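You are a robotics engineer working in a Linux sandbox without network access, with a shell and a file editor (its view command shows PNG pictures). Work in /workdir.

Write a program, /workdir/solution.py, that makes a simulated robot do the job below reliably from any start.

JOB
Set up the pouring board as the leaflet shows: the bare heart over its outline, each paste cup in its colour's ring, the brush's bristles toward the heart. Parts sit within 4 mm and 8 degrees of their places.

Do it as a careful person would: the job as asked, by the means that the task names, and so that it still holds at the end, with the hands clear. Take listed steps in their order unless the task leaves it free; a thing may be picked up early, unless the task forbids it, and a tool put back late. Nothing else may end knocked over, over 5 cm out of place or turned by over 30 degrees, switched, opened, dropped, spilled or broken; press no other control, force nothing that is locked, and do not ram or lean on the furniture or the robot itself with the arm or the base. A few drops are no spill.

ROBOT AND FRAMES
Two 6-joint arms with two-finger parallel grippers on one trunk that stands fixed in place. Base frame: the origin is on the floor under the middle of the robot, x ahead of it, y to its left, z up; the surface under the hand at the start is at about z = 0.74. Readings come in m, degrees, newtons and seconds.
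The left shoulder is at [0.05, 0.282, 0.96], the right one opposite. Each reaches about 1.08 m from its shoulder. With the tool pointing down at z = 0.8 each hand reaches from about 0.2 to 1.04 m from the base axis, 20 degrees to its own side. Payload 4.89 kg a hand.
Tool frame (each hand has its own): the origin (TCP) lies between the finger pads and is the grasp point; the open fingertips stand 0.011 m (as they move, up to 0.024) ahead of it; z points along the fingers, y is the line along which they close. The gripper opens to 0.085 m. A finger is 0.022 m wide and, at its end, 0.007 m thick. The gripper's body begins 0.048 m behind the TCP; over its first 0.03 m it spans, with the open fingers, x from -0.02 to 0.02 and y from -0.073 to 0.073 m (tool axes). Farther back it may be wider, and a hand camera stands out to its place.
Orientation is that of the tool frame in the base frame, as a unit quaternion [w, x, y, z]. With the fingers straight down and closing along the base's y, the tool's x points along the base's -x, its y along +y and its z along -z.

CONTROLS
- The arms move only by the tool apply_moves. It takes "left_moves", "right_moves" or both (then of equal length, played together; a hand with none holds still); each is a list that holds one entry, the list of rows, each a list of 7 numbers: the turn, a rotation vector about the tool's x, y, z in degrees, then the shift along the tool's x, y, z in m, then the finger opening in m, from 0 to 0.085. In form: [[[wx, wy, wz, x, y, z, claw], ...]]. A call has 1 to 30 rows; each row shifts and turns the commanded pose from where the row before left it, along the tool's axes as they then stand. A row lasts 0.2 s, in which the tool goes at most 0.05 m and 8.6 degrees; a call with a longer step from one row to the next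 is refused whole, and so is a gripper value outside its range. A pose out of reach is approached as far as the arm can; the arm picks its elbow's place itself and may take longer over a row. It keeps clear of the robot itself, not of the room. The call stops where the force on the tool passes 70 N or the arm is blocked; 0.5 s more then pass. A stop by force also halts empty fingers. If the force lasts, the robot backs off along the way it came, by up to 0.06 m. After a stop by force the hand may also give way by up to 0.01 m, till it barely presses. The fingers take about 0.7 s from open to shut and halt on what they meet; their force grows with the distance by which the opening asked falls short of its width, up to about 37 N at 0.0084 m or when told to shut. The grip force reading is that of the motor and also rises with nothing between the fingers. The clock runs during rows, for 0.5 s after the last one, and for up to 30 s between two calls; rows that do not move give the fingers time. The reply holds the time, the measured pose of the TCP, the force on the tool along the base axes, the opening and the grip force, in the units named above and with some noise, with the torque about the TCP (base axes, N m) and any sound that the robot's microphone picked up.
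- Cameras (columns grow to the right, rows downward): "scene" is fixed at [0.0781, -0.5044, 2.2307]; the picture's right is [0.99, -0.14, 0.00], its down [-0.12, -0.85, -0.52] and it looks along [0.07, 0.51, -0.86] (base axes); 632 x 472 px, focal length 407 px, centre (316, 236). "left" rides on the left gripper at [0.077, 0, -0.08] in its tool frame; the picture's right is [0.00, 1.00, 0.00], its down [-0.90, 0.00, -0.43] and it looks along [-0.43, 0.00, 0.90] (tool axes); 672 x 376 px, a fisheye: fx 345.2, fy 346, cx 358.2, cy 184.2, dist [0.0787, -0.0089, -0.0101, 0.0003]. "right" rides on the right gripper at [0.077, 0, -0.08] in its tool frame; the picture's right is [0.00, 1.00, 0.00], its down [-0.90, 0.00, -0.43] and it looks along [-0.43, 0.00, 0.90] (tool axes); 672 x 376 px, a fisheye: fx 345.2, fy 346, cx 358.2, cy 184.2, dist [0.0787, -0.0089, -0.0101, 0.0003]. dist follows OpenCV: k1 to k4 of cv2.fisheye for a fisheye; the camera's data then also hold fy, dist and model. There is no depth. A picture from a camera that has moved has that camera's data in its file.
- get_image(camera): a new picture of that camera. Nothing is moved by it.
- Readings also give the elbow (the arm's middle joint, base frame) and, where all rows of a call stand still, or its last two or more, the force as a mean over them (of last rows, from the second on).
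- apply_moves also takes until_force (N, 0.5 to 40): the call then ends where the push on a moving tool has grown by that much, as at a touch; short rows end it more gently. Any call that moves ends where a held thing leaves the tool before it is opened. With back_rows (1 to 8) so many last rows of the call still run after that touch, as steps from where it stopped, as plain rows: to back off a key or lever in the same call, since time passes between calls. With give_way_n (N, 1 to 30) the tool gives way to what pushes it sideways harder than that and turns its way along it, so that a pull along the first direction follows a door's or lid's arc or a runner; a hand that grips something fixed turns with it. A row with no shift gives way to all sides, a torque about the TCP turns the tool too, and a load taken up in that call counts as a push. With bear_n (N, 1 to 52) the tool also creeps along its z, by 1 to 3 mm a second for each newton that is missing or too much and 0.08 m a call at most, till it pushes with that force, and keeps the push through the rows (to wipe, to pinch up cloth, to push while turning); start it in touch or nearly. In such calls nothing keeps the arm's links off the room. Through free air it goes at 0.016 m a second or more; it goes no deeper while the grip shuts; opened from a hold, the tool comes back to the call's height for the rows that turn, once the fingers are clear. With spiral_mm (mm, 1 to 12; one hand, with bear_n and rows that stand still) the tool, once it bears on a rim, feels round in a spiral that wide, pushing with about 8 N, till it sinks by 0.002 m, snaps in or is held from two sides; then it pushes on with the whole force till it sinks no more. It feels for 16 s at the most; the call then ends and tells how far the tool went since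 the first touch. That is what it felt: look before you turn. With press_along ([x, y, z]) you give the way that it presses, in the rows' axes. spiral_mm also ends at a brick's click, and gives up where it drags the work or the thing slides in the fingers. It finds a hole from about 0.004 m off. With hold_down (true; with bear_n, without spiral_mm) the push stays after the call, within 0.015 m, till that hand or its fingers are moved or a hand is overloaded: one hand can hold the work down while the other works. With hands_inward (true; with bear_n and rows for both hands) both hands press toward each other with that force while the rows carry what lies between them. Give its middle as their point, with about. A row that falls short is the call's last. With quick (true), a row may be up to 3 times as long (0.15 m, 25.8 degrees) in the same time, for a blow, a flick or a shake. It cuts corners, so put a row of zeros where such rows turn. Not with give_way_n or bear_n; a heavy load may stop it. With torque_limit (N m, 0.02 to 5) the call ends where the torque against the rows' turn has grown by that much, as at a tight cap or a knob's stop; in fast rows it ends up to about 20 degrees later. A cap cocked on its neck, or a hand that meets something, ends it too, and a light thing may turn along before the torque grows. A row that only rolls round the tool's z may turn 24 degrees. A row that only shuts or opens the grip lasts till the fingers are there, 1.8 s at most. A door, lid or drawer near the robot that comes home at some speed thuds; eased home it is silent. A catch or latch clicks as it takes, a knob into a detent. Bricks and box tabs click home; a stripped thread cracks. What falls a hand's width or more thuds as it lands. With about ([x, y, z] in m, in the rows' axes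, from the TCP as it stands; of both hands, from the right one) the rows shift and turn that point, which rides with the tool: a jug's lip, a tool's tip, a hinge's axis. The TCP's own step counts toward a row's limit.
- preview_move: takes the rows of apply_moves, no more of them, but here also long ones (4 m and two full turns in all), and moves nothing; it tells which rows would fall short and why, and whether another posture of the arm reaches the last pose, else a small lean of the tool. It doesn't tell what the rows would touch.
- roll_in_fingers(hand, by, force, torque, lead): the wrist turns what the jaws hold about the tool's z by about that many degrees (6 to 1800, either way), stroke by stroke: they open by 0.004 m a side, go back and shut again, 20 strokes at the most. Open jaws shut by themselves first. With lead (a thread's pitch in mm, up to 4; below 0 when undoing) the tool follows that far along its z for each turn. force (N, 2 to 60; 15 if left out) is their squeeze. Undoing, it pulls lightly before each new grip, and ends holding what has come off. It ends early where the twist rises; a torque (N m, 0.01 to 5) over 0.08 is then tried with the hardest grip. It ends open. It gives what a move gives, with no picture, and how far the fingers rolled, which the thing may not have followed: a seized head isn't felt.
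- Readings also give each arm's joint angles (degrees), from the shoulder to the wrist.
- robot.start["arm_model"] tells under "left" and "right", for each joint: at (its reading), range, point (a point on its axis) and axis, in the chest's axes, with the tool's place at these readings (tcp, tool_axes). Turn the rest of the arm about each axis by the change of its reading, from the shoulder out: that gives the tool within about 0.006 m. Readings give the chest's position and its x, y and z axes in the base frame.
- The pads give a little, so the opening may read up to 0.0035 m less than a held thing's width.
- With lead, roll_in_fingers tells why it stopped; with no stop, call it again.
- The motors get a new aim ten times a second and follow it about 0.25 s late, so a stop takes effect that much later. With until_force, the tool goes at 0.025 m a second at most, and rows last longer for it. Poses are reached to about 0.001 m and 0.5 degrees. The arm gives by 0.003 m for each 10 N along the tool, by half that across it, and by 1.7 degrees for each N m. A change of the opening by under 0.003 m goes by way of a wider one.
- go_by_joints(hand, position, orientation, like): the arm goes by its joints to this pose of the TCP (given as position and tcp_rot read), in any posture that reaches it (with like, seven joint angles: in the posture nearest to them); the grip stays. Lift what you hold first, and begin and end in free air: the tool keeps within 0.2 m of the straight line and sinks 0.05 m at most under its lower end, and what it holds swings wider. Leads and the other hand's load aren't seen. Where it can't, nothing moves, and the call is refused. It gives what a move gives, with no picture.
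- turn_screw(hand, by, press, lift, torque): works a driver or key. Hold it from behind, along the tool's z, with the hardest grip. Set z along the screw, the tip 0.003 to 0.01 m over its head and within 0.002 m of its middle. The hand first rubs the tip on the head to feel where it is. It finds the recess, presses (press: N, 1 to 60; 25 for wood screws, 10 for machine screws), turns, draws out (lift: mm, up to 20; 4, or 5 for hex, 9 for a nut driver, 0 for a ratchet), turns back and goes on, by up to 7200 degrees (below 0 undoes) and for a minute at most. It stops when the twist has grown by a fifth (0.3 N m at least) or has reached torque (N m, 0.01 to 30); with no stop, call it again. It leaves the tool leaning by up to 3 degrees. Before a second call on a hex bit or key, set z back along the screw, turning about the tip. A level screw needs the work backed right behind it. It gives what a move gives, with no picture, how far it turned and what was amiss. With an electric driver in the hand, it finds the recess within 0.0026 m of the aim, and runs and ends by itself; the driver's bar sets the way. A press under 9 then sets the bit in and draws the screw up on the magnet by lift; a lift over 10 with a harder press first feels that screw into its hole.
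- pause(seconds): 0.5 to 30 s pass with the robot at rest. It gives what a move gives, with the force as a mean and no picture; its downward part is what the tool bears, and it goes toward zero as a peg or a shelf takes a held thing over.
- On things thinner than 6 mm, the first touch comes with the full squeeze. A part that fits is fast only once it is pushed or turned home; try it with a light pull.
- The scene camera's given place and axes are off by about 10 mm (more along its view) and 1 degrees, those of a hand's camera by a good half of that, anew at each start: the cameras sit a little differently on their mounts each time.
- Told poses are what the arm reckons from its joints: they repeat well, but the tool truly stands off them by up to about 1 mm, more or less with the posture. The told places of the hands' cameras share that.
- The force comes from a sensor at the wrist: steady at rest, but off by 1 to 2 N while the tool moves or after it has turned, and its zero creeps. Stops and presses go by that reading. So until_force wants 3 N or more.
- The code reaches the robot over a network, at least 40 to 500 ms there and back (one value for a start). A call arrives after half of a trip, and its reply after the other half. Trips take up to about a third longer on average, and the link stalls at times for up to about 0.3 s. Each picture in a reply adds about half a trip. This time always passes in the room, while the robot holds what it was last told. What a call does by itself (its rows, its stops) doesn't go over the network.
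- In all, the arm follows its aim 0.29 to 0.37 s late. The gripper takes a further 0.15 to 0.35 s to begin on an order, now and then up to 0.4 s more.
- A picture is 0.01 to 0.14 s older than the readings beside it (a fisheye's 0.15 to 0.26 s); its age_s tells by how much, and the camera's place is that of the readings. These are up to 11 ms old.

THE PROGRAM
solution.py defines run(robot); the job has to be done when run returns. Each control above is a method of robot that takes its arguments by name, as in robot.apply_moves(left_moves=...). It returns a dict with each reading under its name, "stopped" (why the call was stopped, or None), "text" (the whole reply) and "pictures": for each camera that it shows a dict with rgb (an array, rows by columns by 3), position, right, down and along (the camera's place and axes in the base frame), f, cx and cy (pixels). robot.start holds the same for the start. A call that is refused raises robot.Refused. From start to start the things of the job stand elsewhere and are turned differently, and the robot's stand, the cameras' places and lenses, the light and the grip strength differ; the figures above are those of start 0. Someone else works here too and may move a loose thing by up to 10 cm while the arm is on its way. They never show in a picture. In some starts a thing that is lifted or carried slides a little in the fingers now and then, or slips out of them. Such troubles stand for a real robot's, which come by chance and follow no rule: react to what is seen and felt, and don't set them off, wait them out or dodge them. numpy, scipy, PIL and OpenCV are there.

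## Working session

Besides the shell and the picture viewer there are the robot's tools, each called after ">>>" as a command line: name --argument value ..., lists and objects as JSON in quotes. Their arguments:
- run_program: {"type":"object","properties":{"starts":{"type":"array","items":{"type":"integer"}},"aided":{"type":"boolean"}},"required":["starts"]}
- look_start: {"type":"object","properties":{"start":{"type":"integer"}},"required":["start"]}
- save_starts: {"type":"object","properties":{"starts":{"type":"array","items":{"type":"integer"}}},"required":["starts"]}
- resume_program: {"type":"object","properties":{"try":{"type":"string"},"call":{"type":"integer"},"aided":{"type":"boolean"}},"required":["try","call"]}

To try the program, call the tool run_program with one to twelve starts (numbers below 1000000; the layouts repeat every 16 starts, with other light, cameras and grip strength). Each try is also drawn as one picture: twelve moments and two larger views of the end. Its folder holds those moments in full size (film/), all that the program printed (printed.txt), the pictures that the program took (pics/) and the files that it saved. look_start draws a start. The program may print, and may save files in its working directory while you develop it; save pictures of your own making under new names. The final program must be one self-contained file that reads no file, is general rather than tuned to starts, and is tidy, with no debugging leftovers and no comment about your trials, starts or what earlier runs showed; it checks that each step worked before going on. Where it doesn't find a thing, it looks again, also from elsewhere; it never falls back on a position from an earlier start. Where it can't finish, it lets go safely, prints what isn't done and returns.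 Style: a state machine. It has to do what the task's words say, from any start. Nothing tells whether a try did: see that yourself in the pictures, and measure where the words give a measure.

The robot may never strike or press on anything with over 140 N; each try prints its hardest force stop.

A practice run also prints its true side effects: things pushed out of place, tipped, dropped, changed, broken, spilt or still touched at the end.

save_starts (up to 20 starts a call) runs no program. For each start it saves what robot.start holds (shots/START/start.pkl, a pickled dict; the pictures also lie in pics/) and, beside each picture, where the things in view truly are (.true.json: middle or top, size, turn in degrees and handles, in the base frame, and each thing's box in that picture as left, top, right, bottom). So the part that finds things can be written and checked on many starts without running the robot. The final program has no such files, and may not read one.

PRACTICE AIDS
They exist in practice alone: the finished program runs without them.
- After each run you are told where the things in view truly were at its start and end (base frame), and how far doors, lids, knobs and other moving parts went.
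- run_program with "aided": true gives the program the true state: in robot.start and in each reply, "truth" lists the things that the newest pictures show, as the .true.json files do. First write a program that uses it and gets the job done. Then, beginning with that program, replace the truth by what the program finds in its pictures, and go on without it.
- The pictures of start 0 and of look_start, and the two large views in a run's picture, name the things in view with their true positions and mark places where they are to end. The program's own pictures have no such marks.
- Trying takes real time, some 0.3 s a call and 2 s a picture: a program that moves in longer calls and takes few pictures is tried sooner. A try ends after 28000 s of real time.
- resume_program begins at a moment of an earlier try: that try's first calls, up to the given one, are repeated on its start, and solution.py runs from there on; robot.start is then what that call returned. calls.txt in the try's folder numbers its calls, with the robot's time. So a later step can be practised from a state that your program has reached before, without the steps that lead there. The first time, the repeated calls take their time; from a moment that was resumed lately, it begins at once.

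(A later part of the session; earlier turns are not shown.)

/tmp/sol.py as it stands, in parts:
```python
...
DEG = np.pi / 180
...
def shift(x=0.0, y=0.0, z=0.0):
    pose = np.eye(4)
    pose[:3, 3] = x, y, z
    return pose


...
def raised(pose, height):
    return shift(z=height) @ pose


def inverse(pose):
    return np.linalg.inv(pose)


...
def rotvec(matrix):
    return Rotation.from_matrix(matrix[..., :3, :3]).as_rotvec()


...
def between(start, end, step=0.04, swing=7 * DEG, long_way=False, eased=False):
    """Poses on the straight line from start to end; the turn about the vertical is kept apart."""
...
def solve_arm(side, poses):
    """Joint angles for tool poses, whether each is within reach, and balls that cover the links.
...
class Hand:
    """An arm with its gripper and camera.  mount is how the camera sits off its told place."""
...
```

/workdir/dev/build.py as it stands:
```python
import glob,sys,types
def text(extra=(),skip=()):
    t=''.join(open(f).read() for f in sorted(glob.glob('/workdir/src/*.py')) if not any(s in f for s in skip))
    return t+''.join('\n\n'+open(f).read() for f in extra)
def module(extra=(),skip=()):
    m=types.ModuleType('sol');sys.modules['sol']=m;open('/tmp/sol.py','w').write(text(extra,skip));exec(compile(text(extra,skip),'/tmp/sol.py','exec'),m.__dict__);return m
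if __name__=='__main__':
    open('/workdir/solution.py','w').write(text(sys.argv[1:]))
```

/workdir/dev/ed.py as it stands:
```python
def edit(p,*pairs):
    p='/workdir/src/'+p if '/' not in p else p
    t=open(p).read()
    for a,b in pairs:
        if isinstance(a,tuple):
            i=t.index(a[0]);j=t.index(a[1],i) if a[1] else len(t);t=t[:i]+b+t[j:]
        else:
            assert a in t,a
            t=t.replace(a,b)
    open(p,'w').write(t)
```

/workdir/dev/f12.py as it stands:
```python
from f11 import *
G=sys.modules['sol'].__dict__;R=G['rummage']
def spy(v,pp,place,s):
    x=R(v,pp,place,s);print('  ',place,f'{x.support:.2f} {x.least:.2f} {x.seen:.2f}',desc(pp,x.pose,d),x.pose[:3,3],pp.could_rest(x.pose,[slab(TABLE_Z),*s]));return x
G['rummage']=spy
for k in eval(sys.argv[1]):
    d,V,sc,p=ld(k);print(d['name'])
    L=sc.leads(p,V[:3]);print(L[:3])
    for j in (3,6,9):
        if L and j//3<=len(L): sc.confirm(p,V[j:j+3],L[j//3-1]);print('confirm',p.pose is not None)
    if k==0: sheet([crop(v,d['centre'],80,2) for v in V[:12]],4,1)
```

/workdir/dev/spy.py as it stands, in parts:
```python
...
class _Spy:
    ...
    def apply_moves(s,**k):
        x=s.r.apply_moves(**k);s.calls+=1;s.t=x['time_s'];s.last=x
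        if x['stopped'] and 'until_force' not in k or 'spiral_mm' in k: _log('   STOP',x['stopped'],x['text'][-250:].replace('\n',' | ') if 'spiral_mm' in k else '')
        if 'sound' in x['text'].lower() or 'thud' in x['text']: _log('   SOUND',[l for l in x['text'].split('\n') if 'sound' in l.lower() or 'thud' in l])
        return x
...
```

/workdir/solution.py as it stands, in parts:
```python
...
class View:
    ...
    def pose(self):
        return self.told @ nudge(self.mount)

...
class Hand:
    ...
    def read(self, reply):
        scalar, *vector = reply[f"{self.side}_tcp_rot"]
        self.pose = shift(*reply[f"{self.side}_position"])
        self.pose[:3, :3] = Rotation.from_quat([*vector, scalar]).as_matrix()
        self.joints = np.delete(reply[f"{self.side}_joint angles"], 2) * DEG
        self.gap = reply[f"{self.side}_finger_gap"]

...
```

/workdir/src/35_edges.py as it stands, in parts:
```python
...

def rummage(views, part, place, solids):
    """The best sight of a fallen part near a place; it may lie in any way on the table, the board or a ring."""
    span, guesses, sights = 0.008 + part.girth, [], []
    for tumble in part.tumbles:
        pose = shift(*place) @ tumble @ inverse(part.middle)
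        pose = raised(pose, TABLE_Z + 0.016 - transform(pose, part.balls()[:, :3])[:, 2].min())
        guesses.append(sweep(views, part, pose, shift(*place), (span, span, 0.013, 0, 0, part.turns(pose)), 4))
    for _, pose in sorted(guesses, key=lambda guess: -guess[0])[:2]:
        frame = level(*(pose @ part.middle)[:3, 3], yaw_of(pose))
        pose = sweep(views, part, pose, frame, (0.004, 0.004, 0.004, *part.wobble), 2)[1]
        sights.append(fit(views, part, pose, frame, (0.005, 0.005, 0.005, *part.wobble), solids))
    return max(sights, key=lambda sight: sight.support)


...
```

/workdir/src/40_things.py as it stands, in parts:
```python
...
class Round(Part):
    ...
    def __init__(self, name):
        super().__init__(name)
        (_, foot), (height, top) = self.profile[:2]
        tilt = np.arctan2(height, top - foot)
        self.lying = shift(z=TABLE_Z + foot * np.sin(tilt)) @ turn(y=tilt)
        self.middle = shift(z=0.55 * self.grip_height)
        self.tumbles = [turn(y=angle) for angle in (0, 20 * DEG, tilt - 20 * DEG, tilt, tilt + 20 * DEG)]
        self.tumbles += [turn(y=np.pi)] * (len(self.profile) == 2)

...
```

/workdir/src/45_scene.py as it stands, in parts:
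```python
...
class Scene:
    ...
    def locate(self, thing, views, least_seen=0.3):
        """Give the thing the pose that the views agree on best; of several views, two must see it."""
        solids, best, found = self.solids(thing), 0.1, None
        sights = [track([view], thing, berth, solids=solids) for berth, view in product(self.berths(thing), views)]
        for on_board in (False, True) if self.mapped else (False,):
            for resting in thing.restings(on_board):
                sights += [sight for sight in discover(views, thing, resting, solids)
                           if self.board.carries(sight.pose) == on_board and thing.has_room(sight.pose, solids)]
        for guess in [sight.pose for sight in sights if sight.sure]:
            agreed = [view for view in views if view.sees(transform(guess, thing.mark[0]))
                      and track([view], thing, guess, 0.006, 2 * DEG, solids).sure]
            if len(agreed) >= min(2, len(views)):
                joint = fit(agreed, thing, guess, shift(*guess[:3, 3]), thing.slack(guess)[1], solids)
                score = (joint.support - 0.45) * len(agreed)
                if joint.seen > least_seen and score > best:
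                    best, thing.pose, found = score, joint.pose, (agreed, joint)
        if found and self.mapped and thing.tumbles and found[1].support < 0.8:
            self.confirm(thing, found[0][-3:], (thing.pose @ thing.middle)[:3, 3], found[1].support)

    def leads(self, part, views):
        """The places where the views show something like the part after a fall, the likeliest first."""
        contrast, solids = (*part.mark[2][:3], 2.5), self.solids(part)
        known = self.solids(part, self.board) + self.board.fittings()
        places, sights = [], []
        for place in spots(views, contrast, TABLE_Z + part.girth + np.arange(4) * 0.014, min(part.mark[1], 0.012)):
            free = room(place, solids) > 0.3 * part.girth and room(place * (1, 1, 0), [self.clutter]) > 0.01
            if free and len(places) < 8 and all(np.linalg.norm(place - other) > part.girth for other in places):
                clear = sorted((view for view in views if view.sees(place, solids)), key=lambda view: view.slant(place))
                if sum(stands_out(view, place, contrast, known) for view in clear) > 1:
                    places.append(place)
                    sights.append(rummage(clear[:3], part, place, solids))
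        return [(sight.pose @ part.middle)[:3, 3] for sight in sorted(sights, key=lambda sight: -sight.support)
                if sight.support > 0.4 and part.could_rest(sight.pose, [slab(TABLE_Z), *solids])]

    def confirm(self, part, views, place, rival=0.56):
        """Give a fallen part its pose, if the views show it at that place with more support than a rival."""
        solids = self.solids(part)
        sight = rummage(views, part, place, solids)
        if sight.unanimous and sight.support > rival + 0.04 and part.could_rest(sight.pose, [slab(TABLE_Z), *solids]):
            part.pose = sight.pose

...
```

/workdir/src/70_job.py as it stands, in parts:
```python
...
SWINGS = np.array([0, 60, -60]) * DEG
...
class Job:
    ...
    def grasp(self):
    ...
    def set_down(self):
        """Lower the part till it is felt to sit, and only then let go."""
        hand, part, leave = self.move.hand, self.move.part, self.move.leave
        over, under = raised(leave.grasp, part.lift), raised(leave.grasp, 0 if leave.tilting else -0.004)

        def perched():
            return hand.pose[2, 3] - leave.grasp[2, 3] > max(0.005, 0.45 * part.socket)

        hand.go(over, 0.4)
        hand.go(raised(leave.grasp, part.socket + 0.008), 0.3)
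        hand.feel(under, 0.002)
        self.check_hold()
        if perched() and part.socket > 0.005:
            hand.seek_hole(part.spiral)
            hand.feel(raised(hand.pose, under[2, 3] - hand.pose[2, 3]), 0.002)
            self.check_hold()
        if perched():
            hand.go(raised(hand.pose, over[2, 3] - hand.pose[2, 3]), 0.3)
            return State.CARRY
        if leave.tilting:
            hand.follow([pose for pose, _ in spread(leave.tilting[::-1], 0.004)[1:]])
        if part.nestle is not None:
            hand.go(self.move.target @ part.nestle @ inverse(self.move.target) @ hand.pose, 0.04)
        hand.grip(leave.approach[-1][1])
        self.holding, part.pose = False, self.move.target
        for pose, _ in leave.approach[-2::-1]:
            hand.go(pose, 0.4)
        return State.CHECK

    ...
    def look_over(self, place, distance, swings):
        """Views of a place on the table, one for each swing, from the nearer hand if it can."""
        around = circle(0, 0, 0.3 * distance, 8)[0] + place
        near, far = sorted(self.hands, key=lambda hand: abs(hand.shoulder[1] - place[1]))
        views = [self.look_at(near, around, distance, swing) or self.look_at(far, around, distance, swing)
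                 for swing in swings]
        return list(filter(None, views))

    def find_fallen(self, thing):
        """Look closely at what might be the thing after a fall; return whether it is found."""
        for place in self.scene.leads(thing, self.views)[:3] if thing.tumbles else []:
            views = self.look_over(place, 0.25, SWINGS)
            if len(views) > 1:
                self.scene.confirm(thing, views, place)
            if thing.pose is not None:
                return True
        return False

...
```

View /workdir/v/a.png

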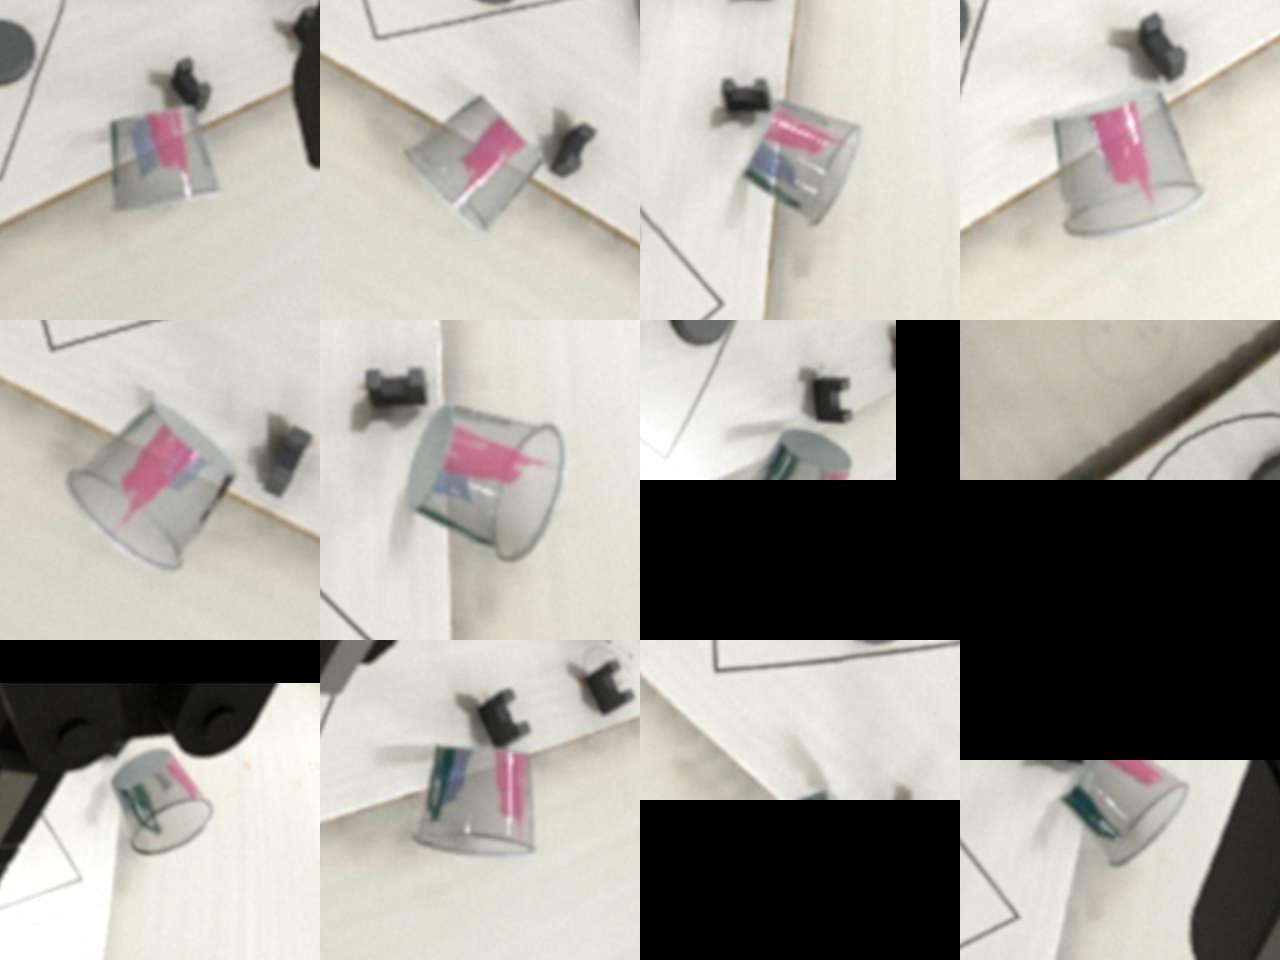

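```bash
cd /workdir && python - <<'E'
import sys;sys.path.insert(0,'dev')
from ed import edit
edit('35_edges.py',
("def rummage(views, part, place, solids):","def rummage(views, part, place, solids, *hints):"),
("    for _, pose in sorted(guesses, key=lambda guess: -guess[0])[:2]:\n","    for pose in [pose for _, pose in sorted(guesses, key=lambda guess: -guess[0])[:2]] + list(hints):\n"))
edit('40_things.py',
("for angle in (0, 20 * DEG, tilt - 20 * DEG, tilt, tilt + 20 * DEG)]","for angle in (0, 20 * DEG, *(tilt + np.array([-36, -18, 0, 20]) * DEG))]"))
edit('45_scene.py',
('"""The places where the views show something like the part after a fall, the likeliest first."""','"""The poses at which the views show something like the part after a fall, the likeliest first."""'),
("return [(sight.pose @ part.middle)[:3, 3] for sight in sorted","return [sight.pose for sight in sorted"),
(("    def confirm(self","        if sight.unanimous and sight.support > rival"),
'''    def confirm(self, part, views, guess, rival=0.56):
        """Give a fallen part its pose, if the views show it near the guess with more support than a rival."""
        solids = self.solids(part)
        sight = rummage(views, part, (guess @ part.middle)[:3, 3], solids, guess)
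'''),
("self.confirm(thing, found[0][-3:], (thing.pose @ thing.middle)[:3, 3], found[1].support)","self.confirm(thing, found[0][-3:], thing.pose, found[1].support)"))
edit('70_job.py',
("""        for place in self.scene.leads(thing, self.views)[:3] if thing.tumbles else []:
            views = self.look_over(place, 0.25, SWINGS)
            if len(views) > 1:
                self.scene.confirm(thing, views, place)
""","""        for guess in self.scene.leads(thing, self.views)[:3] if thing.tumbles else []:
            views = self.look_over((guess @ thing.middle)[:3, 3], 0.25, SWINGS)
            if len(views) > 1:
                self.scene.confirm(thing, views, guess)
"""))
E
cd dev; sed -i 's/def spy(v,pp,place,s):/def spy(v,pp,place,s,*a):/; s/x=R(v,pp,place,s)/x=R(v,pp,place,s,*a)/; s/;print(L\[:3\])//; s/for j in (3,6,9)/for j in (3,)/' f12.py; python f12.py "[0,2]"
```

```text
riser cup 1
   [0.61  0.068 0.762] 0.77 0.67 1.00 e1 t68 [0.578 0.073 0.765] True
   [0.674 0.232 0.762] 0.48 0.47 0.63 e162 t96 [0.675 0.229 0.755] False
   [0.63  0.232 0.762] 0.45 0.30 0.90 e183 t88 [0.634 0.227 0.771] True
   [0.802 0.308 0.79 ] 0.40 0.31 0.71 e337 t56 [0.799 0.318 0.759] False
   [0.786 0.3   0.804] 0.44 0.35 0.68 e327 t55 [0.795 0.308 0.776] True
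   [0.834 0.316 0.762] 0.51 0.50 0.65 e352 t79 [0.816 0.319 0.762] False
   [0.597 0.068 0.773] 0.77 0.71 1.00 e2 t67 [0.579 0.073 0.766] True
confirm True
brush
   [0.505 0.393 0.744] 0.73 0.72 1.00 e4 t4 [0.502 0.376 0.74 ] True
   [0.513 0.444 0.744] 0.58 0.54 1.00 e42 t2 [0.509 0.418 0.74 ] True
   [0.625 0.265 0.744] 0.45 0.38 0.94 e154 t3 [0.607 0.263 0.755] True
   [0.646 0.271 0.744] 0.48 0.45 0.94 e164 t3 [0.626 0.268 0.755] True
   [0.598 0.257 0.744] 0.44 0.38 1.00 e143 t1 [0.58  0.256 0.756] True
   [0.521 0.236 0.744] 0.47 0.42 1.00 e137 t0 [0.529 0.242 0.757] True
   [0.587 0.255 0.744] 0.43 0.38 1.00 e141 t3 [0.572 0.254 0.756] True
   [0.558 0.247 0.744] 0.41 0.34 0.98 e145 t4 [0.584 0.256 0.754] True
   [0.506 0.397 0.742] 0.64 0.63 1.00 e4 t4 [0.503 0.376 0.74 ] True
confirm True
```

```bash
cd /workdir && python - <<'E'
import sys;sys.path.insert(0,'dev')
from ed import edit
edit('70_job.py',
("""        def perched():
            return hand.pose[2, 3] - leave.grasp[2, 3] > max(0.005, 0.45 * part.socket)
""","""        socketed = part.socket > 0.005 and (self.move.seat is not None or part in self.scene.tools)

        def perched():
            return hand.pose[2, 3] - leave.grasp[2, 3] > (max(0.005, 0.45 * part.socket) if socketed else 0.009)
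"""),
("-0.004)\n\n        socketed","-0.004)\n        socketed"),
("if perched() and part.socket > 0.005:","if perched() and socketed:"))
E
sed -i 's/^DROP=.*/DROP=dict(Riser=0.7,PasteCup=0.4,Dropper=0.3,Brush=0.7,Stick=1)/' dev/drop2.py; python dev/build.py dev/spy.py dev/drop2.py && python -c "import ast;ast.parse(open('solution.py').read())"; cd dev; python t6.py 2>&1 | tail -3; sed -n 1,30p t6.py
```

```text
    for d in sorted(glob.glob('/workdir/runs/'+sys.argv[1])):
                                               ~~~~~~~~^^^
IndexError: list index out of range
# tracking statistics per kind of part on logged runs
from rl import *
import os,collections
R=collections.defaultdict(lambda:([],[]));rng=np.random.default_rng(0)
kinds=sys.argv[2].split(',') if len(sys.argv)>2 else None
for d in sorted(glob.glob('/workdir/runs/'+sys.argv[1])):
    d=os.path.basename(d)
    if d=='012_start35': continue
    O=shots(d)
    for i,o in enumerate(O):
        st,*nm=o['tag'].split()
        if st not in('approach','check','inspect') or not o['truth']: continue
        if kinds and st!='inspect' and not any(k in o['tag'] for k in kinds): continue
        v=mk(o)
        for t in v.things:
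            if not isinstance(t,Part) or kinds and not any(k in t.name for k in kinds): continue
            if st=='inspect' and isinstance(t,Riser): continue
            if st!='inspect' and not(t.name.split()[0] in o['tag'] and np.linalg.norm(t.pose[:3,3]-o['pose'][:3,3])<0.22): continue
            sol=[s for u in v.things if u is not t for s in u.solids()]
            if isinstance(t,Stick): t.pose=o['things']['stir stick']
            s=track([v],t,shift(*rng.normal(0,0.0015,2),0)@t.pose,solids=sol);k=t.name.split()[0]
            if s.seen>0.15: R[k][0].append((s.support,s.seen,apart(s.pose,t.pose)*1000,int(d.split('start')[1]),i))
            s=track([v],t,shift(*rng.uniform(0.03,0.07)*unit(np.r_[rng.normal(0,1,2),0]))@t.pose,solids=sol)
            if s.seen>0.15: R[k][1].append(s.support)
for k,(p,n) in R.items():
    p=np.array(p)
    print(k,len(p),'pos',np.percentile(p[:,0],[0,2,5,20,50]),'err',np.percentile(p[:,2],[50,90,98,100]),'neg',np.percentile(n,[50,90,98,100]))
    print('   worst',[(int(a[3]),int(a[4]),float(round(a[0],2))) for a in p[np.argsort(p[:,0])[:5]]],[(int(a[3]),int(a[4]),float(round(a[2],1))) for a in p[np.argsort(-p[:,2])[:3]]])
```

>>> run_program --starts '[110,111,112,113]' --aided true

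```text
start 110: the program ran to its end; ended at 660 s after 294 calls; force stops 0; side effects: none; picture: runs/021_start110/film.png
truly, at the start (base frame, m): pouring board middle [0.582, 0.098, 0.761], turned -4.0 degrees; small riser cup middle [0.659, -0.35, 0.76], turned -178.0 degrees; small riser cup middle [0.705, -0.242, 0.76], turned -6.0 degrees; small riser cup middle [0.474, -0.304, 0.76], turned 23.0 degrees; small riser cup middle [0.813, -0.277, 0.76], turned 79.0 degrees; bare plywood heart middle [0.714, 0.354, 0.775], turned -84.0 degrees; red paste cup middle [0.577, -0.129, 0.768], turned -20.0 degrees; gold paste cup middle [0.47, -0.212, 0.768], turned -11.0 degrees; silver paste cup middle [0.733, -0.325, 0.768], turned -85.0 degrees; alcohol dropper middle [0.768, -0.204, 0.789], turned 178.0 degrees; dabbing brush middle [0.473, 0.375, 0.768], turned -87.0 degrees; upright stir stick middle [0.509, 0.292, 0.809], turned -87.0 degrees; brush holder middle [0.487, 0.355, 0.76], turned -87.0 degrees; purple heart paperweight middle [0.573, -0.505, 0.748], turned -80.0 degrees; board rest middle [0.719, 0.354, 0.756], turned -92.0 degrees; pendant box middle [0.695, -0.505, 0.748], turned -97.0 degrees
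truly, at the end (base frame, m): pouring board middle [0.582, 0.098, 0.761], turned -4.0 degrees; small riser cup middle [0.475, 0.075, 0.774], turned -107.0 degrees; small riser cup middle [0.536, 0.07, 0.774], turned 15.0 degrees; small riser cup middle [0.476, -0.096, 0.76], turned 163.0 degrees; small riser cup middle [0.553, 0.137, 0.774], turned 110.0 degrees; bare plywood heart middle [0.714, 0.354, 0.775], turned -84.0 degrees; red paste cup middle [0.577, -0.129, 0.768], turned -20.0 degrees; gold paste cup middle [0.47, -0.212, 0.768], turned -11.0 degrees; silver paste cup middle [0.733, -0.325, 0.768], turned -85.0 degrees; alcohol dropper middle [0.768, -0.204, 0.789], turned 178.0 degrees; dabbing brush middle [0.473, 0.375, 0.768], turned -87.0 degrees; upright stir stick middle [0.509, 0.292, 0.809], turned -87.0 degrees; purple heart paperweight middle [0.573, -0.505, 0.748], turned -80.0 degrees; pink mailer left front ear middle [0.516, -0.673, 0.741], turned to -0.0 degrees (shut 90.0, open 0.0); pink mailer left inner wall middle [0.595, -0.599, 0.741], turned to -0.0 degrees (shut 90.0, open 0.0); pink mailer left wall top middle [0.595, -0.63, 0.741], turned to -0.0 degrees (shut 90.0, open 0.0)
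truly, parts that move: pink mailer left front ear turns from 90 (shut) to 0 (open) degrees: -0 at the start, -0 to -0 on the way, -0 at the end; pink mailer left inner wall turns from 90 (shut) to 0 (open) degrees: -0 at the start, -0 to -0 on the way, -0 at the end; pink mailer left outer wall turns from 90 (shut) to 0 (open) degrees: -0 at the start, -0 to -0 on the way, -0 at the end; pink mailer left wall top turns from 90 (shut) to 0 (open) degrees: -0 at the start, -0 to -0 on the way, -0 at the end
CARRY: the riser cup 1 has slipped out of the fingers
CARRY: the riser cup 3 has slipped out of the fingers
CARRY: the riser cup 4 has slipped out of the fingers
APPROACH: the left arm fell short
SEARCH: the left arm fell short
SEARCH: the left arm fell short
SEARCH: the left arm fell short
SEARCH: the left arm fell short
SEARCH: the left arm fell short
SEARCH: the left arm fell short
SEARCH: the left arm fell short
SEARCH: the left arm fell short
SEARCH: the left arm fell short
SEARCH: the left arm fell short
SEARCH: the left arm fell short
SEARCH: the left arm fell short
SEARCH: the left arm fell short
SEARCH: the left arm fell short
SEARCH: the left arm fell short
SEARCH: the left arm fell short
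SEARCH: the left arm fell short
SEARCH: the left arm fell short
SEARCH: the left arm fell short
SEARCH: the left arm fell short
SEARCH: the left arm fell short
SEARCH: the left arm fell short
FINISH: the left arm fell short
Not done: riser cup 3, heart, silver paste cup, gold paste cup, red paste cup, dropper, brush, stir stick

start 111: the program ran to its end; ended at 2134 s after 803 calls; force stops 1, the hardest at 70 N; side effects: none; picture: runs/021_start111/film.png
truly, at the start (base frame, m): pouring board middle [0.849, 0.114, 0.761], turned -91.0 degrees; small riser cup middle [0.6, -0.044, 0.76], turned -11.0 degrees; small riser cup middle [0.912, -0.231, 0.76], turned -43.0 degrees; small riser cup middle [0.655, -0.23, 0.76], turned 166.0 degrees; small riser cup middle [0.958, -0.145, 0.76], turned 113.0 degrees; bare plywood heart middle [0.879, 0.418, 0.775], turned -81.0 degrees; red paste cup middle [1.083, -0.196, 0.768], turned 119.0 degrees; gold paste cup middle [0.768, -0.156, 0.768], turned 154.0 degrees; silver paste cup middle [0.856, -0.139, 0.768], turned 108.0 degrees; alcohol dropper middle [0.753, -0.231, 0.789], turned -66.0 degrees; dabbing brush middle [0.606, 0.316, 0.768], turned -72.0 degrees; upright stir stick middle [0.663, 0.246, 0.809], turned -72.0 degrees; brush holder middle [0.624, 0.301, 0.76], turned -72.0 degrees; purple heart paperweight middle [0.723, -0.455, 0.748], turned -80.0 degrees; pink mailer left inner wall middle [0.745, -0.549, 0.741], turned to -0.0 degrees (shut 90.0, open 0.0); pendant box middle [0.845, -0.455, 0.748], turned -97.0 degrees
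truly, at the end (base frame, m): pouring board middle [0.849, 0.114, 0.761], turned -91.0 degrees; small riser cup middle [0.82, 0.159, 0.774], turned -6.0 degrees; small riser cup middle [0.82, 0.22, 0.774], turned 124.0 degrees; small riser cup middle [0.888, 0.231, 0.774], turned -75.0 degrees; small riser cup middle [0.887, 0.144, 0.774], turned 134.0 degrees; bare plywood heart middle [0.836, 0.189, 0.797], turned -91.0 degrees; red paste cup middle [0.924, 0.051, 0.782], turned 176.0 degrees; gold paste cup middle [0.922, -0.02, 0.782], turned -116.0 degrees; silver paste cup middle [0.852, 0.052, 0.782], turned 84.0 degrees; alcohol dropper middle [0.851, -0.018, 0.803], turned -144.0 degrees; dabbing brush middle [0.75, 0.044, 0.77], turned -91.0 degrees; upright stir stick middle [0.825, 0.079, 0.755], turned 148.0 degrees; pink mailer left front ear middle [0.666, -0.623, 0.741], turned to -0.0 degrees (shut 90.0, open 0.0)
truly, parts that move: pink mailer left inner wall turns from 90 (shut) to 0 (open) degrees: -0 at the start, -0 to -0 on the way, -0 at the end; pink mailer left front ear turns from 90 (shut) to 0 (open) degrees: -0 at the start, -0 to -0 on the way, -0 at the end; pink mailer left wall top turns from 90 (shut) to 0 (open) degrees: -0 at the start, -0 to -0 on the way, -0 at the end; pink mailer left back ear turns from 90 (shut) to 0 (open) degrees: 0 at the start, 0 to 0 on the way, 0 at the end; pink mailer left outer wall turns from 90 (shut) to 0 (open) degrees: -0 at the start, -0 to -0 on the way, -0 at the end; pink mailer left lid wing turns from 90 (shut) to 0 (open) degrees: 0 at the start, 0 to 0 on the way, 0 at the end
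CARRY: the riser cup 2 has slipped out of the fingers
CARRY: the riser cup 3 has slipped out of the fingers
CARRY: the riser cup 4 has slipped out of the fingers
APPROACH: the riser cup 4 is not where it was
CARRY: the right arm stopped in row 3 (right hand): the held thing left the tool; the commanded pose is now the measured one
CARRY: the dropper has slipped out of the fingers
CARRY: the stir stick has slipped out of the fingers
GRASP: the fingers did not shut on the stir stick
GRASP: the fingers did not shut on the stir stick
CARRY: the left arm stopped in row 25 (left hand): the held thing left the tool; the commanded pose is now the measured one
No way is left to move the stir stick.
The pouring board is set up.

start 112: the program ran to its end; ended at 1432 s after 584 calls; force stops 0; side effects: none; picture: runs/021_start112/film.png
truly, at the start (base frame, m): pouring board middle [0.618, 0.189, 0.761], turned 170.0 degrees; small riser cup middle [0.731, -0.075, 0.76], turned 154.0 degrees; small riser cup middle [0.674, -0.172, 0.76], turned -7.0 degrees; small riser cup middle [0.435, -0.028, 0.76], turned 86.0 degrees; small riser cup middle [0.865, -0.105, 0.76], turned -49.0 degrees; bare plywood heart middle [0.769, 0.492, 0.775], turned -90.0 degrees; red paste cup middle [0.845, -0.227, 0.768], turned 6.0 degrees; gold paste cup middle [0.465, -0.223, 0.768], turned -94.0 degrees; silver paste cup middle [0.601, -0.165, 0.768], turned 91.0 degrees; alcohol dropper middle [0.774, -0.22, 0.789], turned 43.0 degrees; dabbing brush middle [0.573, 0.489, 0.768], turned -69.0 degrees; upright stir stick middle [0.632, 0.421, 0.809], turned -69.0 degrees; purple heart paperweight middle [0.623, -0.405, 0.748], turned -80.0 degrees; pendant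 box middle [0.745, -0.405, 0.748], turned -97.0 degrees; pink mailer left inner wall middle [0.645, -0.499, 0.741], turned to -0.0 degrees (shut 90.0, open 0.0); pink mailer left wall top middle [0.645, -0.53, 0.741], turned to -0.0 degrees (shut 90.0, open 0.0)
truly, at the end (base frame, m): pouring board middle [0.618, 0.189, 0.761], turned 170.0 degrees; small riser cup middle [0.729, 0.132, 0.774], turned 163.0 degrees; small riser cup middle [0.666, 0.21, 0.774], turned 2.0 degrees; small riser cup middle [0.643, 0.147, 0.774], turned 100.0 degrees; bare plywood heart middle [0.695, 0.189, 0.797], turned 170.0 degrees; red paste cup middle [0.544, 0.125, 0.782], turned 48.0 degrees; gold paste cup middle [0.475, 0.137, 0.782], turned -59.0 degrees; silver paste cup middle [0.557, 0.197, 0.782], turned 127.0 degrees; alcohol dropper middle [0.488, 0.209, 0.803], turned 79.0 degrees; dabbing brush middle [0.568, 0.297, 0.77], turned 170.0 degrees; upright stir stick middle [0.496, 0.265, 0.811], turned 170.0 degrees; pink mailer left front ear middle [0.566, -0.573, 0.741], turned to -0.0 degrees (shut 90.0, open 0.0); brush holder middle [0.591, 0.474, 0.76], turned -71.0 degrees; pink mailer front wall middle [0.565, -0.68, 0.741], turned to 0.0 degrees (shut 90.0, open 0.0); pink mailer left wall top middle [0.645, -0.53, 0.741], turned to -0.0 degrees (shut 90.0, open 0.0); pink mailer left inner wall middle [0.645, -0.499, 0.741], turned to -0.0 degrees (shut 90.0, open 0.0)
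truly, parts that move: pink mailer left inner wall turns from 90 (shut) to 0 (open) degrees: -0 at the start, -0 to -0 on the way, -0 at the end; pink mailer left wall top turns from 90 (shut) to 0 (open) degrees: -0 at the start, -0 to -0 on the way, -0 at the end; pink mailer left front ear turns from 90 (shut) to 0 (open) degrees: -0 at the start, -0 to -0 on the way, -0 at the end; pink mailer front wall turns from 90 (shut) to 0 (open) degrees: 0 at the start, 0 to 0 on the way, 0 at the end; pink mailer left lid wing turns from 90 (shut) to 0 (open) degrees: 0 at the start, 0 to 0 on the way, 0 at the end
CARRY: the riser cup 1 has slipped out of the fingers
CARRY: the riser cup 2 has slipped out of the fingers
CARRY: the riser cup 3 has slipped out of the fingers
APPROACH: the silver paste cup is not where it was
CARRY: the silver paste cup has slipped out of the fingers
CARRY: the red paste cup has slipped out of the fingers
CARRY: the left arm stopped in row 5 (left hand): the held thing left the tool; the commanded pose is now the measured one
The pouring board is set up.

start 113: the program ran to its end; ended at 2432 s after 841 calls; force stops 0; side effects: none; picture: runs/021_start113/film.png
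truly, at the start (base frame, m): pouring board middle [0.775, 0.11, 0.761], turned -90.0 degrees; small riser cup middle [0.558, 0.041, 0.76], turned -86.0 degrees; small riser cup middle [0.619, -0.219, 0.76], turned -65.0 degrees; small riser cup middle [0.862, -0.254, 0.76], turned -49.0 degrees; small riser cup middle [0.668, -0.107, 0.76], turned -81.0 degrees; bare plywood heart middle [0.814, 0.426, 0.775], turned -88.0 degrees; red paste cup middle [0.538, -0.189, 0.768], turned -180.0 degrees; gold paste cup middle [0.732, -0.273, 0.768], turned 87.0 degrees; silver paste cup middle [0.802, -0.159, 0.768], turned 78.0 degrees; alcohol dropper middle [1.013, -0.27, 0.789], turned 156.0 degrees; dabbing brush middle [0.537, 0.3, 0.768], turned -56.0 degrees; upright stir stick middle [0.61, 0.247, 0.809], turned -56.0 degrees; brush holder middle [0.559, 0.29, 0.76], turned -56.0 degrees; purple heart paperweight middle [0.673, -0.455, 0.748], turned -80.0 degrees; pink mailer left inner wall middle [0.695, -0.549, 0.741], turned to -0.0 degrees (shut 90.0, open 0.0); pendant box middle [0.795, -0.455, 0.748], turned -97.0 degrees
truly, at the end (base frame, m): pouring board middle [0.775, 0.11, 0.761], turned -90.0 degrees; small riser cup middle [0.744, 0.156, 0.774], turned -70.0 degrees; small riser cup middle [0.745, 0.216, 0.774], turned 82.0 degrees; small riser cup middle [0.812, 0.141, 0.774], turned -6.0 degrees; small riser cup middle [0.715, 0.114, 0.776], turned -15.0 degrees; bare plywood heart middle [0.763, 0.185, 0.797], turned -91.0 degrees; red paste cup middle [0.849, 0.047, 0.782], turned -53.0 degrees; gold paste cup middle [0.849, -0.022, 0.782], turned 102.0 degrees; silver paste cup middle [0.778, 0.048, 0.782], turned 90.0 degrees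; alcohol dropper middle [0.779, -0.022, 0.803], turned -174.0 degrees; dabbing brush middle [0.677, 0.041, 0.77], turned -90.0 degrees; upright stir stick middle [0.595, -0.08, 0.745], turned -128.0 degrees; pink mailer left front ear middle [0.616, -0.623, 0.741], turned to -0.0 degrees (shut 90.0, open 0.0); purple heart paperweight middle [0.673, -0.455, 0.748], turned -80.0 degrees; brush holder middle [0.559, 0.29, 0.76], turned -57.0 degrees; pink mailer left inner wall middle [0.695, -0.549, 0.741], turned to -0.0 degrees (shut 90.0, open 0.0)
truly, parts that move: pink mailer left inner wall turns from 90 (shut) to 0 (open) degrees: -0 at the start, -0 to -0 on the way, -0 at the end; pink mailer left front ear turns from 90 (shut) to 0 (open) degrees: -0 at the start, -0 to -0 on the way, -0 at the end; pink mailer left wall top turns from 90 (shut) to 0 (open) degrees: -0 at the start, -0 to -0 on the way, -0 at the end; pink mailer left lid wing turns from 90 (shut) to 0 (open) degrees: 0 at the start, 0 to 0 on the way, 0 at the end
CARRY: the riser cup 1 has slipped out of the fingers
CARRY: the riser cup 2 has slipped out of the fingers
Not found: riser cup 2
AIM: the riser cup 3 cannot be set down as it is held
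CARRY: the riser cup 4 has slipped out of the fingers
CARRY: the silver paste cup has slipped out of the fingers
CARRY: the red paste cup has slipped out of the fingers
CARRY: the stir stick has slipped out of the fingers
Not found: stir stick
The pouring board is set up.
```

```bash
cd /workdir && grep -v SOUND runs/021_start110/log.txt | grep -B12 -A5 -m1 'fell short' | cut -c1-200; echo; grep -n -B6 -A6 'STOP stopped.*force\|70' runs/021_start111/log.txt | grep -v SOUND | grep -B5 -A5 'STOP s' | cut -c1-220 | tail -32
```

```text
  approach c230 v59 t555 cpu0 err [0.8 1.3 0.6] tilt 103.4/99 0.72/1.00/0.1mm/0.9 0.80/1.00/0.2mm/0.1 0.72/1.00/0.3mm/0.2
  grasp c232 v59 t559 cpu0 gap 0.048
  aim c237 v60 t571 cpu0 err [-1.  -0.6  1.2] tilt 99.3/96 B[0. 0.] 0.44/0.62/5.6mm/0.0
  set_down c243 v60 t580 cpu0  feel True [-0.1  0.2  2.5]
  check c244 v61 t580 cpu0 err [-0.1  0.1 -0.5] tilt 99.2/99 seat False off 20.6 B[0.1 0.3] 0.75/1.00/2.4mm/0.2
plan c244 v61 t580 cpu4 riser cup 3 left lean 39,60 cost 1.9 STOP from [ 0.675 -0.102  0.766]
  approach c254 v64 t605 cpu0 err [-0.8 -0.  -0.5] tilt 99.2/99 0.91/1.00/0.7mm/0.4 0.92/1.00/1.4mm/0.8 0.88/1.00/1.1mm/0.9
  grasp c256 v64 t608 cpu0 gap 0.0487
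  aim c261 v65 t620 cpu0 err [-0.7 -0.3  1. ] tilt 0.3/2 B[-0.2 -0.1] 0.94/0.58/1.7mm/0.0
  set_down c267 v65 t630 cpu0  feel True [ 0.1 -0.1  1.6]
  check c268 v66 t630 cpu0 err [0.1 0.1 0. ] tilt 0.0/0 seat False off 0.1 B[ 0.3 -2.2] 0.89/1.00/0.1mm/0.0
plan c268 v66 t630 cpu2 riser cup 3 right lean 0,0 cost 0.2  from [ 0.476 -0.096  0.74 ]
!! approach c269 v66 OutOfReach('the left arm fell short') err [0.1 0.1 0. ] tilt 0.0/0
recover c270 v66 t637 cpu0 
!! search c271 v66 OutOfReach('the left arm fell short') 
recover c271 v66 t638 cpu0 
!! search c272 v66 OutOfReach('the left arm fell short') 
recover c272 v66 t639 cpu0 

129-recover c660 v153 t1689 cpu0 
130-search c674 v159 t1743 cpu37 3 views stir stick at [0.58  0.201 0.741] err [-0.2 -0.3 -1. ] tilt 90.8/90 yaw -179.5
131-inspect c686 v161 t1787 cpu1  B[-0.2 -0.1] 0.99/1.00/0.3mm/0.0 B[-0.5 -0. ] 0.91/0.92/0.6mm/0.0 B[-0.5 -0. ] 0.96/0.92/0.5mm/0.0 B[-0.5 -0. ] 0.98/0.82/0.5mm/0.0 B[-0.5 -0. ] 0.72/1.00/0.9mm/0.0 B[-0.5 -0. ] 0.85/0.9
132-plan c686 v161 t1787 cpu0 stir stick right lean 17,72 cost 2.1  from [0.58  0.201 0.741]
133-  approach c698 v164 t1812 cpu0 err [-0.6 -0.1 -1. ] tilt 90.8/90 yaw -179.5 1.00/1.00/0.4mm/0.0 1.00/0.91/0.4mm/0.0 0.98/0.84/0.5mm/0.0
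134:   STOP stopped in row 2 (right hand): the force on the tool passed its limit at 70 N (the readings are from after the stop); the commanded pose is now the measured one 
135:!! grasp c700 v164 Trouble('the fingers did not shut on the stir stick') err [-0.6 -0.1 -1. ] tilt 90.8/90 yaw -179.5
136:recover c702 v164 t1821 cpu0 
137:search c718 v170 t1880 cpu33 3 views stir stick at [0.563 0.187 0.742] err [ 0.4 -0.8 -0.6] tilt 91.2/90 yaw 179.8
138:plan c718 v170 t1880 cpu0 stir stick left lean 19,72 cost 2.8  from [0.563 0.187 0.742]
139-  approach c727 v173 t1904 cpu0 err [ 0.4 -0.8 -0.6] tilt 91.2/90 yaw 179.7 0.97/1.00/0.0mm/0.0 1.00/0.94/0.3mm/0.1 1.00/0.84/0.3mm/0.1
```

```bash
cd /workdir && ls runs/021_start110 runs/021_start110/film | head -30; cat > /tmp/t.py <<'E'
import sys;sys.path.insert(0,'/workdir/dev')
from rl import *
import cv2
F=sorted(glob.glob('/workdir/runs/021_start110/film/*'))
im=cv2.imread(F[-1]);print(F[-1],im.shape);cv2.imwrite('/workdir/v/a.png',im)
E
cd dev; python /tmp/t.py
```

```text
runs/021_start110:
calls.txt
film
film.png
log.txt
pics
printed.txt
shots.pkl
solution.py

runs/021_start110/film:
00_0s.png
01_36s.png
02_54s.png
03_81s.png
04_140s.png
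05_170s.png
06_216s.png
07_285s.png
08_380s.png
09_470s.png
10_560s.png
11_660s.png
/workdir/runs/021_start110/film/11_660s.png (400, 640, 3)
```

View /workdir/v/a.png

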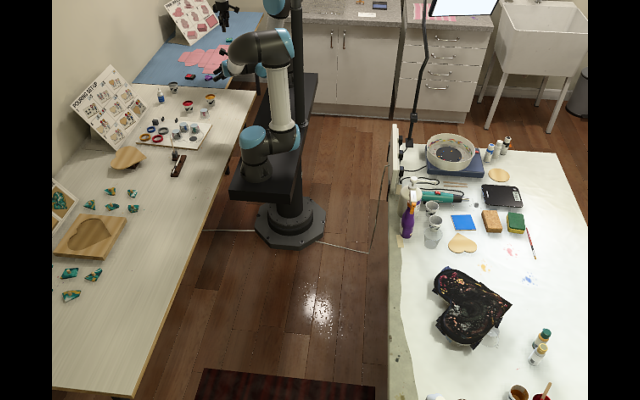

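```bash
cd /workdir && cat > dev/probe2.py <<'E'
np.set_printoptions(precision=3,suppress=True,linewidth=200)
def run(robot):
    h=Hand(robot,'left');h.opening=h.gap
    print(h.pose,np.degrees(h.joints),np.degrees(solve_arm('left',h.pose[None])[0]))
    P=between(h.pose,h.home,0.03,5.3*DEG,eased=True)
    J,ok,_=solve_arm('left',P);print(np.degrees(J[::4]).round(),ok.all())
    rows=[]
    for a,b in zip([h.pose,*P],P[:30]):
        c=inverse(a)@b;rows.append([float(v) for v in (*rotvec(c)/DEG,*c[:3,3],h.opening)])
    print(robot.preview_move(left_moves=[rows])['text'][:600])
    r=robot.apply_moves(left_moves=[rows]);print(r['text'][:900])
E
python dev/build.py dev/probe2.py
```

```text
(no output)
```

>>> resume_program --try "021_start110" --call 268

```text
start 110: the program ran to its end; ended at 637 s after 2 calls; force stops 0; side effects: none; picture: runs/022_start110/film.png
truly, at the start (base frame, m): pouring board middle [0.582, 0.098, 0.761], turned -4.0 degrees; small riser cup middle [0.659, -0.35, 0.76], turned -178.0 degrees; small riser cup middle [0.705, -0.242, 0.76], turned -6.0 degrees; small riser cup middle [0.474, -0.304, 0.76], turned 23.0 degrees; small riser cup middle [0.813, -0.277, 0.76], turned 79.0 degrees; bare plywood heart middle [0.714, 0.354, 0.775], turned -84.0 degrees; red paste cup middle [0.577, -0.129, 0.768], turned -20.0 degrees; gold paste cup middle [0.47, -0.212, 0.768], turned -11.0 degrees; silver paste cup middle [0.733, -0.325, 0.768], turned -85.0 degrees; alcohol dropper middle [0.768, -0.204, 0.789], turned 178.0 degrees; dabbing brush middle [0.473, 0.375, 0.768], turned -87.0 degrees; upright stir stick middle [0.509, 0.292, 0.809], turned -87.0 degrees; brush holder middle [0.487, 0.355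, 0.76], turned -87.0 degrees; purple heart paperweight middle [0.573, -0.505, 0.748], turned -80.0 degrees; board rest middle [0.719, 0.354, 0.756], turned -92.0 degrees; pendant box middle [0.695, -0.505, 0.748], turned -97.0 degrees
truly, at the end (base frame, m): pouring board middle [0.582, 0.098, 0.761], turned -4.0 degrees; small riser cup middle [0.475, 0.075, 0.774], turned -107.0 degrees; small riser cup middle [0.536, 0.07, 0.774], turned 15.0 degrees; small riser cup middle [0.476, -0.096, 0.76], turned 163.0 degrees; small riser cup middle [0.553, 0.137, 0.774], turned 110.0 degrees; bare plywood heart middle [0.714, 0.354, 0.775], turned -84.0 degrees; red paste cup middle [0.577, -0.129, 0.768], turned -20.0 degrees; gold paste cup middle [0.47, -0.212, 0.768], turned -11.0 degrees; silver paste cup middle [0.733, -0.325, 0.768], turned -85.0 degrees; alcohol dropper middle [0.768, -0.204, 0.789], turned 178.0 degrees; dabbing brush middle [0.473, 0.375, 0.768], turned -87.0 degrees; upright stir stick middle [0.509, 0.292, 0.809], turned -87.0 degrees; brush holder middle [0.487, 0.355, 0.76], turned -87.0 degrees; purple heart paperweight middle [0.573, -0.505, 0.748], turned -80.0 degrees; pink mailer left front ear middle [0.516, -0.673, 0.741], turned to -0.0 degrees (shut 90.0, open 0.0); pink mailer left inner wall middle [0.595, -0.599, 0.741], turned to -0.0 degrees (shut 90.0, open 0.0)
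truly, parts that move: pink mailer left front ear turns from 90 (shut) to 0 (open) degrees: -0 at the start, -0 to -0 on the way, -0 at the end; pink mailer left inner wall turns from 90 (shut) to 0 (open) degrees: -0 at the start, -0 to -0 on the way, -0 at the end; pink mailer left wall top turns from 90 (shut) to 0 (open) degrees: -0 at the start, -0 to -0 on the way, -0 at the end
[[ 0.484  0.25   0.839  0.404]
 [ 0.129 -0.968  0.214 -0.115]
 [ 0.866  0.004 -0.5    0.804]
 [ 0.     0.     0.     1.   ]] [  63.7   48.5  104.9  173.1  147.9 -112.7] [[  63.666   48.487  104.912  173.223  147.866 -112.774]]
[[  64.   48.  105.  173.  148. -112.]
 [  63.   45.  106.  163.  147. -104.]
 [  60.   37.  108.  143.  144.  -88.]
 [  54.   28.  108.  124.  136.  -72.]
 [  43.   19.  110.  111.  126.  -60.]
 [  29.    8.  114.  103.  116.  -52.]
 [  12.   -3.  117.   99.  107.  -48.]
 [  -6.  -11.  118.   96.  100.  -45.]
 [ -21.  -16.  117.   95.   95.  -42.]
 [ -31.  -19.  116.   95.   92.  -39.]
 [ -36.  -19.  115.   96.   90.  -37.]] True
every row is in reach
time_s: 636.9
left_position: [0.414, 0.387, 1.0243]
left_tcp_rot: [-0.102, 0.294, 0.95, 0.034]
left_wrist_force: [-0.1, 3.4, 0.2]
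left_moment: [-0.21, -0.01, -0.01]
left_finger_gap: 0.0648
left_finger_force: 0.0
left_joint angles: [-10.4, -13.6, 0.0, 118.0, 95.7, 98.9, -44.2]
left_elbow: [-0.0369, 0.395, 1.373]
right_position: [0.4199, -0.5202, 1.0799]
right_tcp_rot: [-0.003, 0.001, 1.0, 0.001]
right_wrist_force: [-2.5, -0.6, -0.6]
right_moment: [0.19, -0.46, -0.01]
right_finger_gap: 0.0624
right_finger_force: 0.1
right_joint angles: [-36.5, -19.2, 0.0, 114.9, 95.4, 90.1, -36.5]
right_elbow: [-0.0479, -0.3311, 1.3611]
left joints allow a turn about the tool's z of: [130.0, -220.0]
chest position: [0.0001, 0.0001, 0.96]
chest axes: [[1.0, 0.0001, 0.0], [-0.0001, 1.0, 0.0], [0.0, 0.0, 1.0]]
```

```bash
cd /workdir && cat > dev/probe2.py <<'E'
np.set_printoptions(precision=3,suppress=True,linewidth=200)
def run(robot):
    h=Hand(robot,'left');h.opening=h.gap
    def pv(P):
        rows=[]
        for a,b in zip([h.pose,*P],P[:30]):
            c=inverse(a)@b;rows.append([float(v) for v in (*rotvec(c)/DEG,*c[:3,3],h.opening)])
        return robot.preview_move(left_moves=[rows])
    P=between(h.pose,raised(h.pose,0.276),0.02);r=pv(P);print({k:v for k,v in r.items() if k!='text'});print(r['text'][:900])
    print(np.degrees(solve_arm('left',P)[0][::2]).round())
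    for d in ((-0.1,0,0),(0.05,0,0.276),(0.1,0,0.276),(-0.05,0.1,0.1)):
        P=between(h.pose,shift(*d)@h.pose,0.02);print(d,len(P),pv(P)['text'][:260])
E
python dev/build.py dev/probe2.py
```

```text
(no output)
```

>>> resume_program --try "021_start110" --call 268

```text
start 110: the program ran to its end; ended at 631 s after 5 calls; force stops 0; side effects: none; picture: runs/023_start110/film.png
truly, at the start (base frame, m): pouring board middle [0.582, 0.098, 0.761], turned -4.0 degrees; small riser cup middle [0.659, -0.35, 0.76], turned -178.0 degrees; small riser cup middle [0.705, -0.242, 0.76], turned -6.0 degrees; small riser cup middle [0.474, -0.304, 0.76], turned 23.0 degrees; small riser cup middle [0.813, -0.277, 0.76], turned 79.0 degrees; bare plywood heart middle [0.714, 0.354, 0.775], turned -84.0 degrees; red paste cup middle [0.577, -0.129, 0.768], turned -20.0 degrees; gold paste cup middle [0.47, -0.212, 0.768], turned -11.0 degrees; silver paste cup middle [0.733, -0.325, 0.768], turned -85.0 degrees; alcohol dropper middle [0.768, -0.204, 0.789], turned 178.0 degrees; dabbing brush middle [0.473, 0.375, 0.768], turned -87.0 degrees; upright stir stick middle [0.509, 0.292, 0.809], turned -87.0 degrees; brush holder middle [0.487, 0.355, 0.76], turned -87.0 degrees; purple heart paperweight middle [0.573, -0.505, 0.748], turned -80.0 degrees; board rest middle [0.719, 0.354, 0.756], turned -92.0 degrees; pendant box middle [0.695, -0.505, 0.748], turned -97.0 degrees
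truly, at the end (base frame, m): pouring board middle [0.582, 0.098, 0.761], turned -4.0 degrees; small riser cup middle [0.475, 0.075, 0.774], turned -107.0 degrees; small riser cup middle [0.536, 0.07, 0.774], turned 15.0 degrees; small riser cup middle [0.476, -0.096, 0.76], turned 163.0 degrees; small riser cup middle [0.553, 0.137, 0.774], turned 110.0 degrees; bare plywood heart middle [0.714, 0.354, 0.775], turned -84.0 degrees; red paste cup middle [0.577, -0.129, 0.768], turned -20.0 degrees; gold paste cup middle [0.47, -0.212, 0.768], turned -11.0 degrees; silver paste cup middle [0.733, -0.325, 0.768], turned -85.0 degrees; alcohol dropper middle [0.768, -0.204, 0.789], turned 178.0 degrees; dabbing brush middle [0.473, 0.375, 0.768], turned -87.0 degrees; upright stir stick middle [0.509, 0.292, 0.809], turned -87.0 degrees; purple heart paperweight middle [0.573, -0.505, 0.748], turned -80.0 degrees; pink mailer left front ear middle [0.516, -0.673, 0.741], turned to -0.0 degrees (shut 90.0, open 0.0); pink mailer left inner wall middle [0.595, -0.599, 0.741], turned to -0.0 degrees (shut 90.0, open 0.0); pink mailer left wall top middle [0.595, -0.63, 0.741], turned to -0.0 degrees (shut 90.0, open 0.0)
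truly, parts that move: pink mailer left front ear turns from 90 (shut) to 0 (open) degrees: -0 at the start, -0 to -0 on the way, -0 at the end; pink mailer left inner wall turns from 90 (shut) to 0 (open) degrees: -0 at the start, -0 to -0 on the way, -0 at the end; pink mailer left wall top turns from 90 (shut) to 0 (open) degrees: -0 at the start, -0 to -0 on the way, -0 at the end
{'stopped': None, 'every row is in reach': '', 'pictures': {}}
every row is in reach
[[  64.   46.  105.  171.  148. -113.]
 [  64.   41.  106.  167.  148. -113.]
 [  64.   37.  106.  162.  148. -113.]
 [  64.   33.  105.  157.  148. -113.]
 [  64.   29.  104.  152.  148. -113.]
 [  64.   25.  102.  147.  148. -113.]
 [  64.   22.   99.  141.  148. -113.]]
(-0.1, 0, 0) 5 every row is in reach
(0.05, 0, 0.276) 15 every row is in reach
(0.1, 0, 0.276) 15 every row is in reach
(-0.05, 0.1, 0.1) 8 every row is in reach
```

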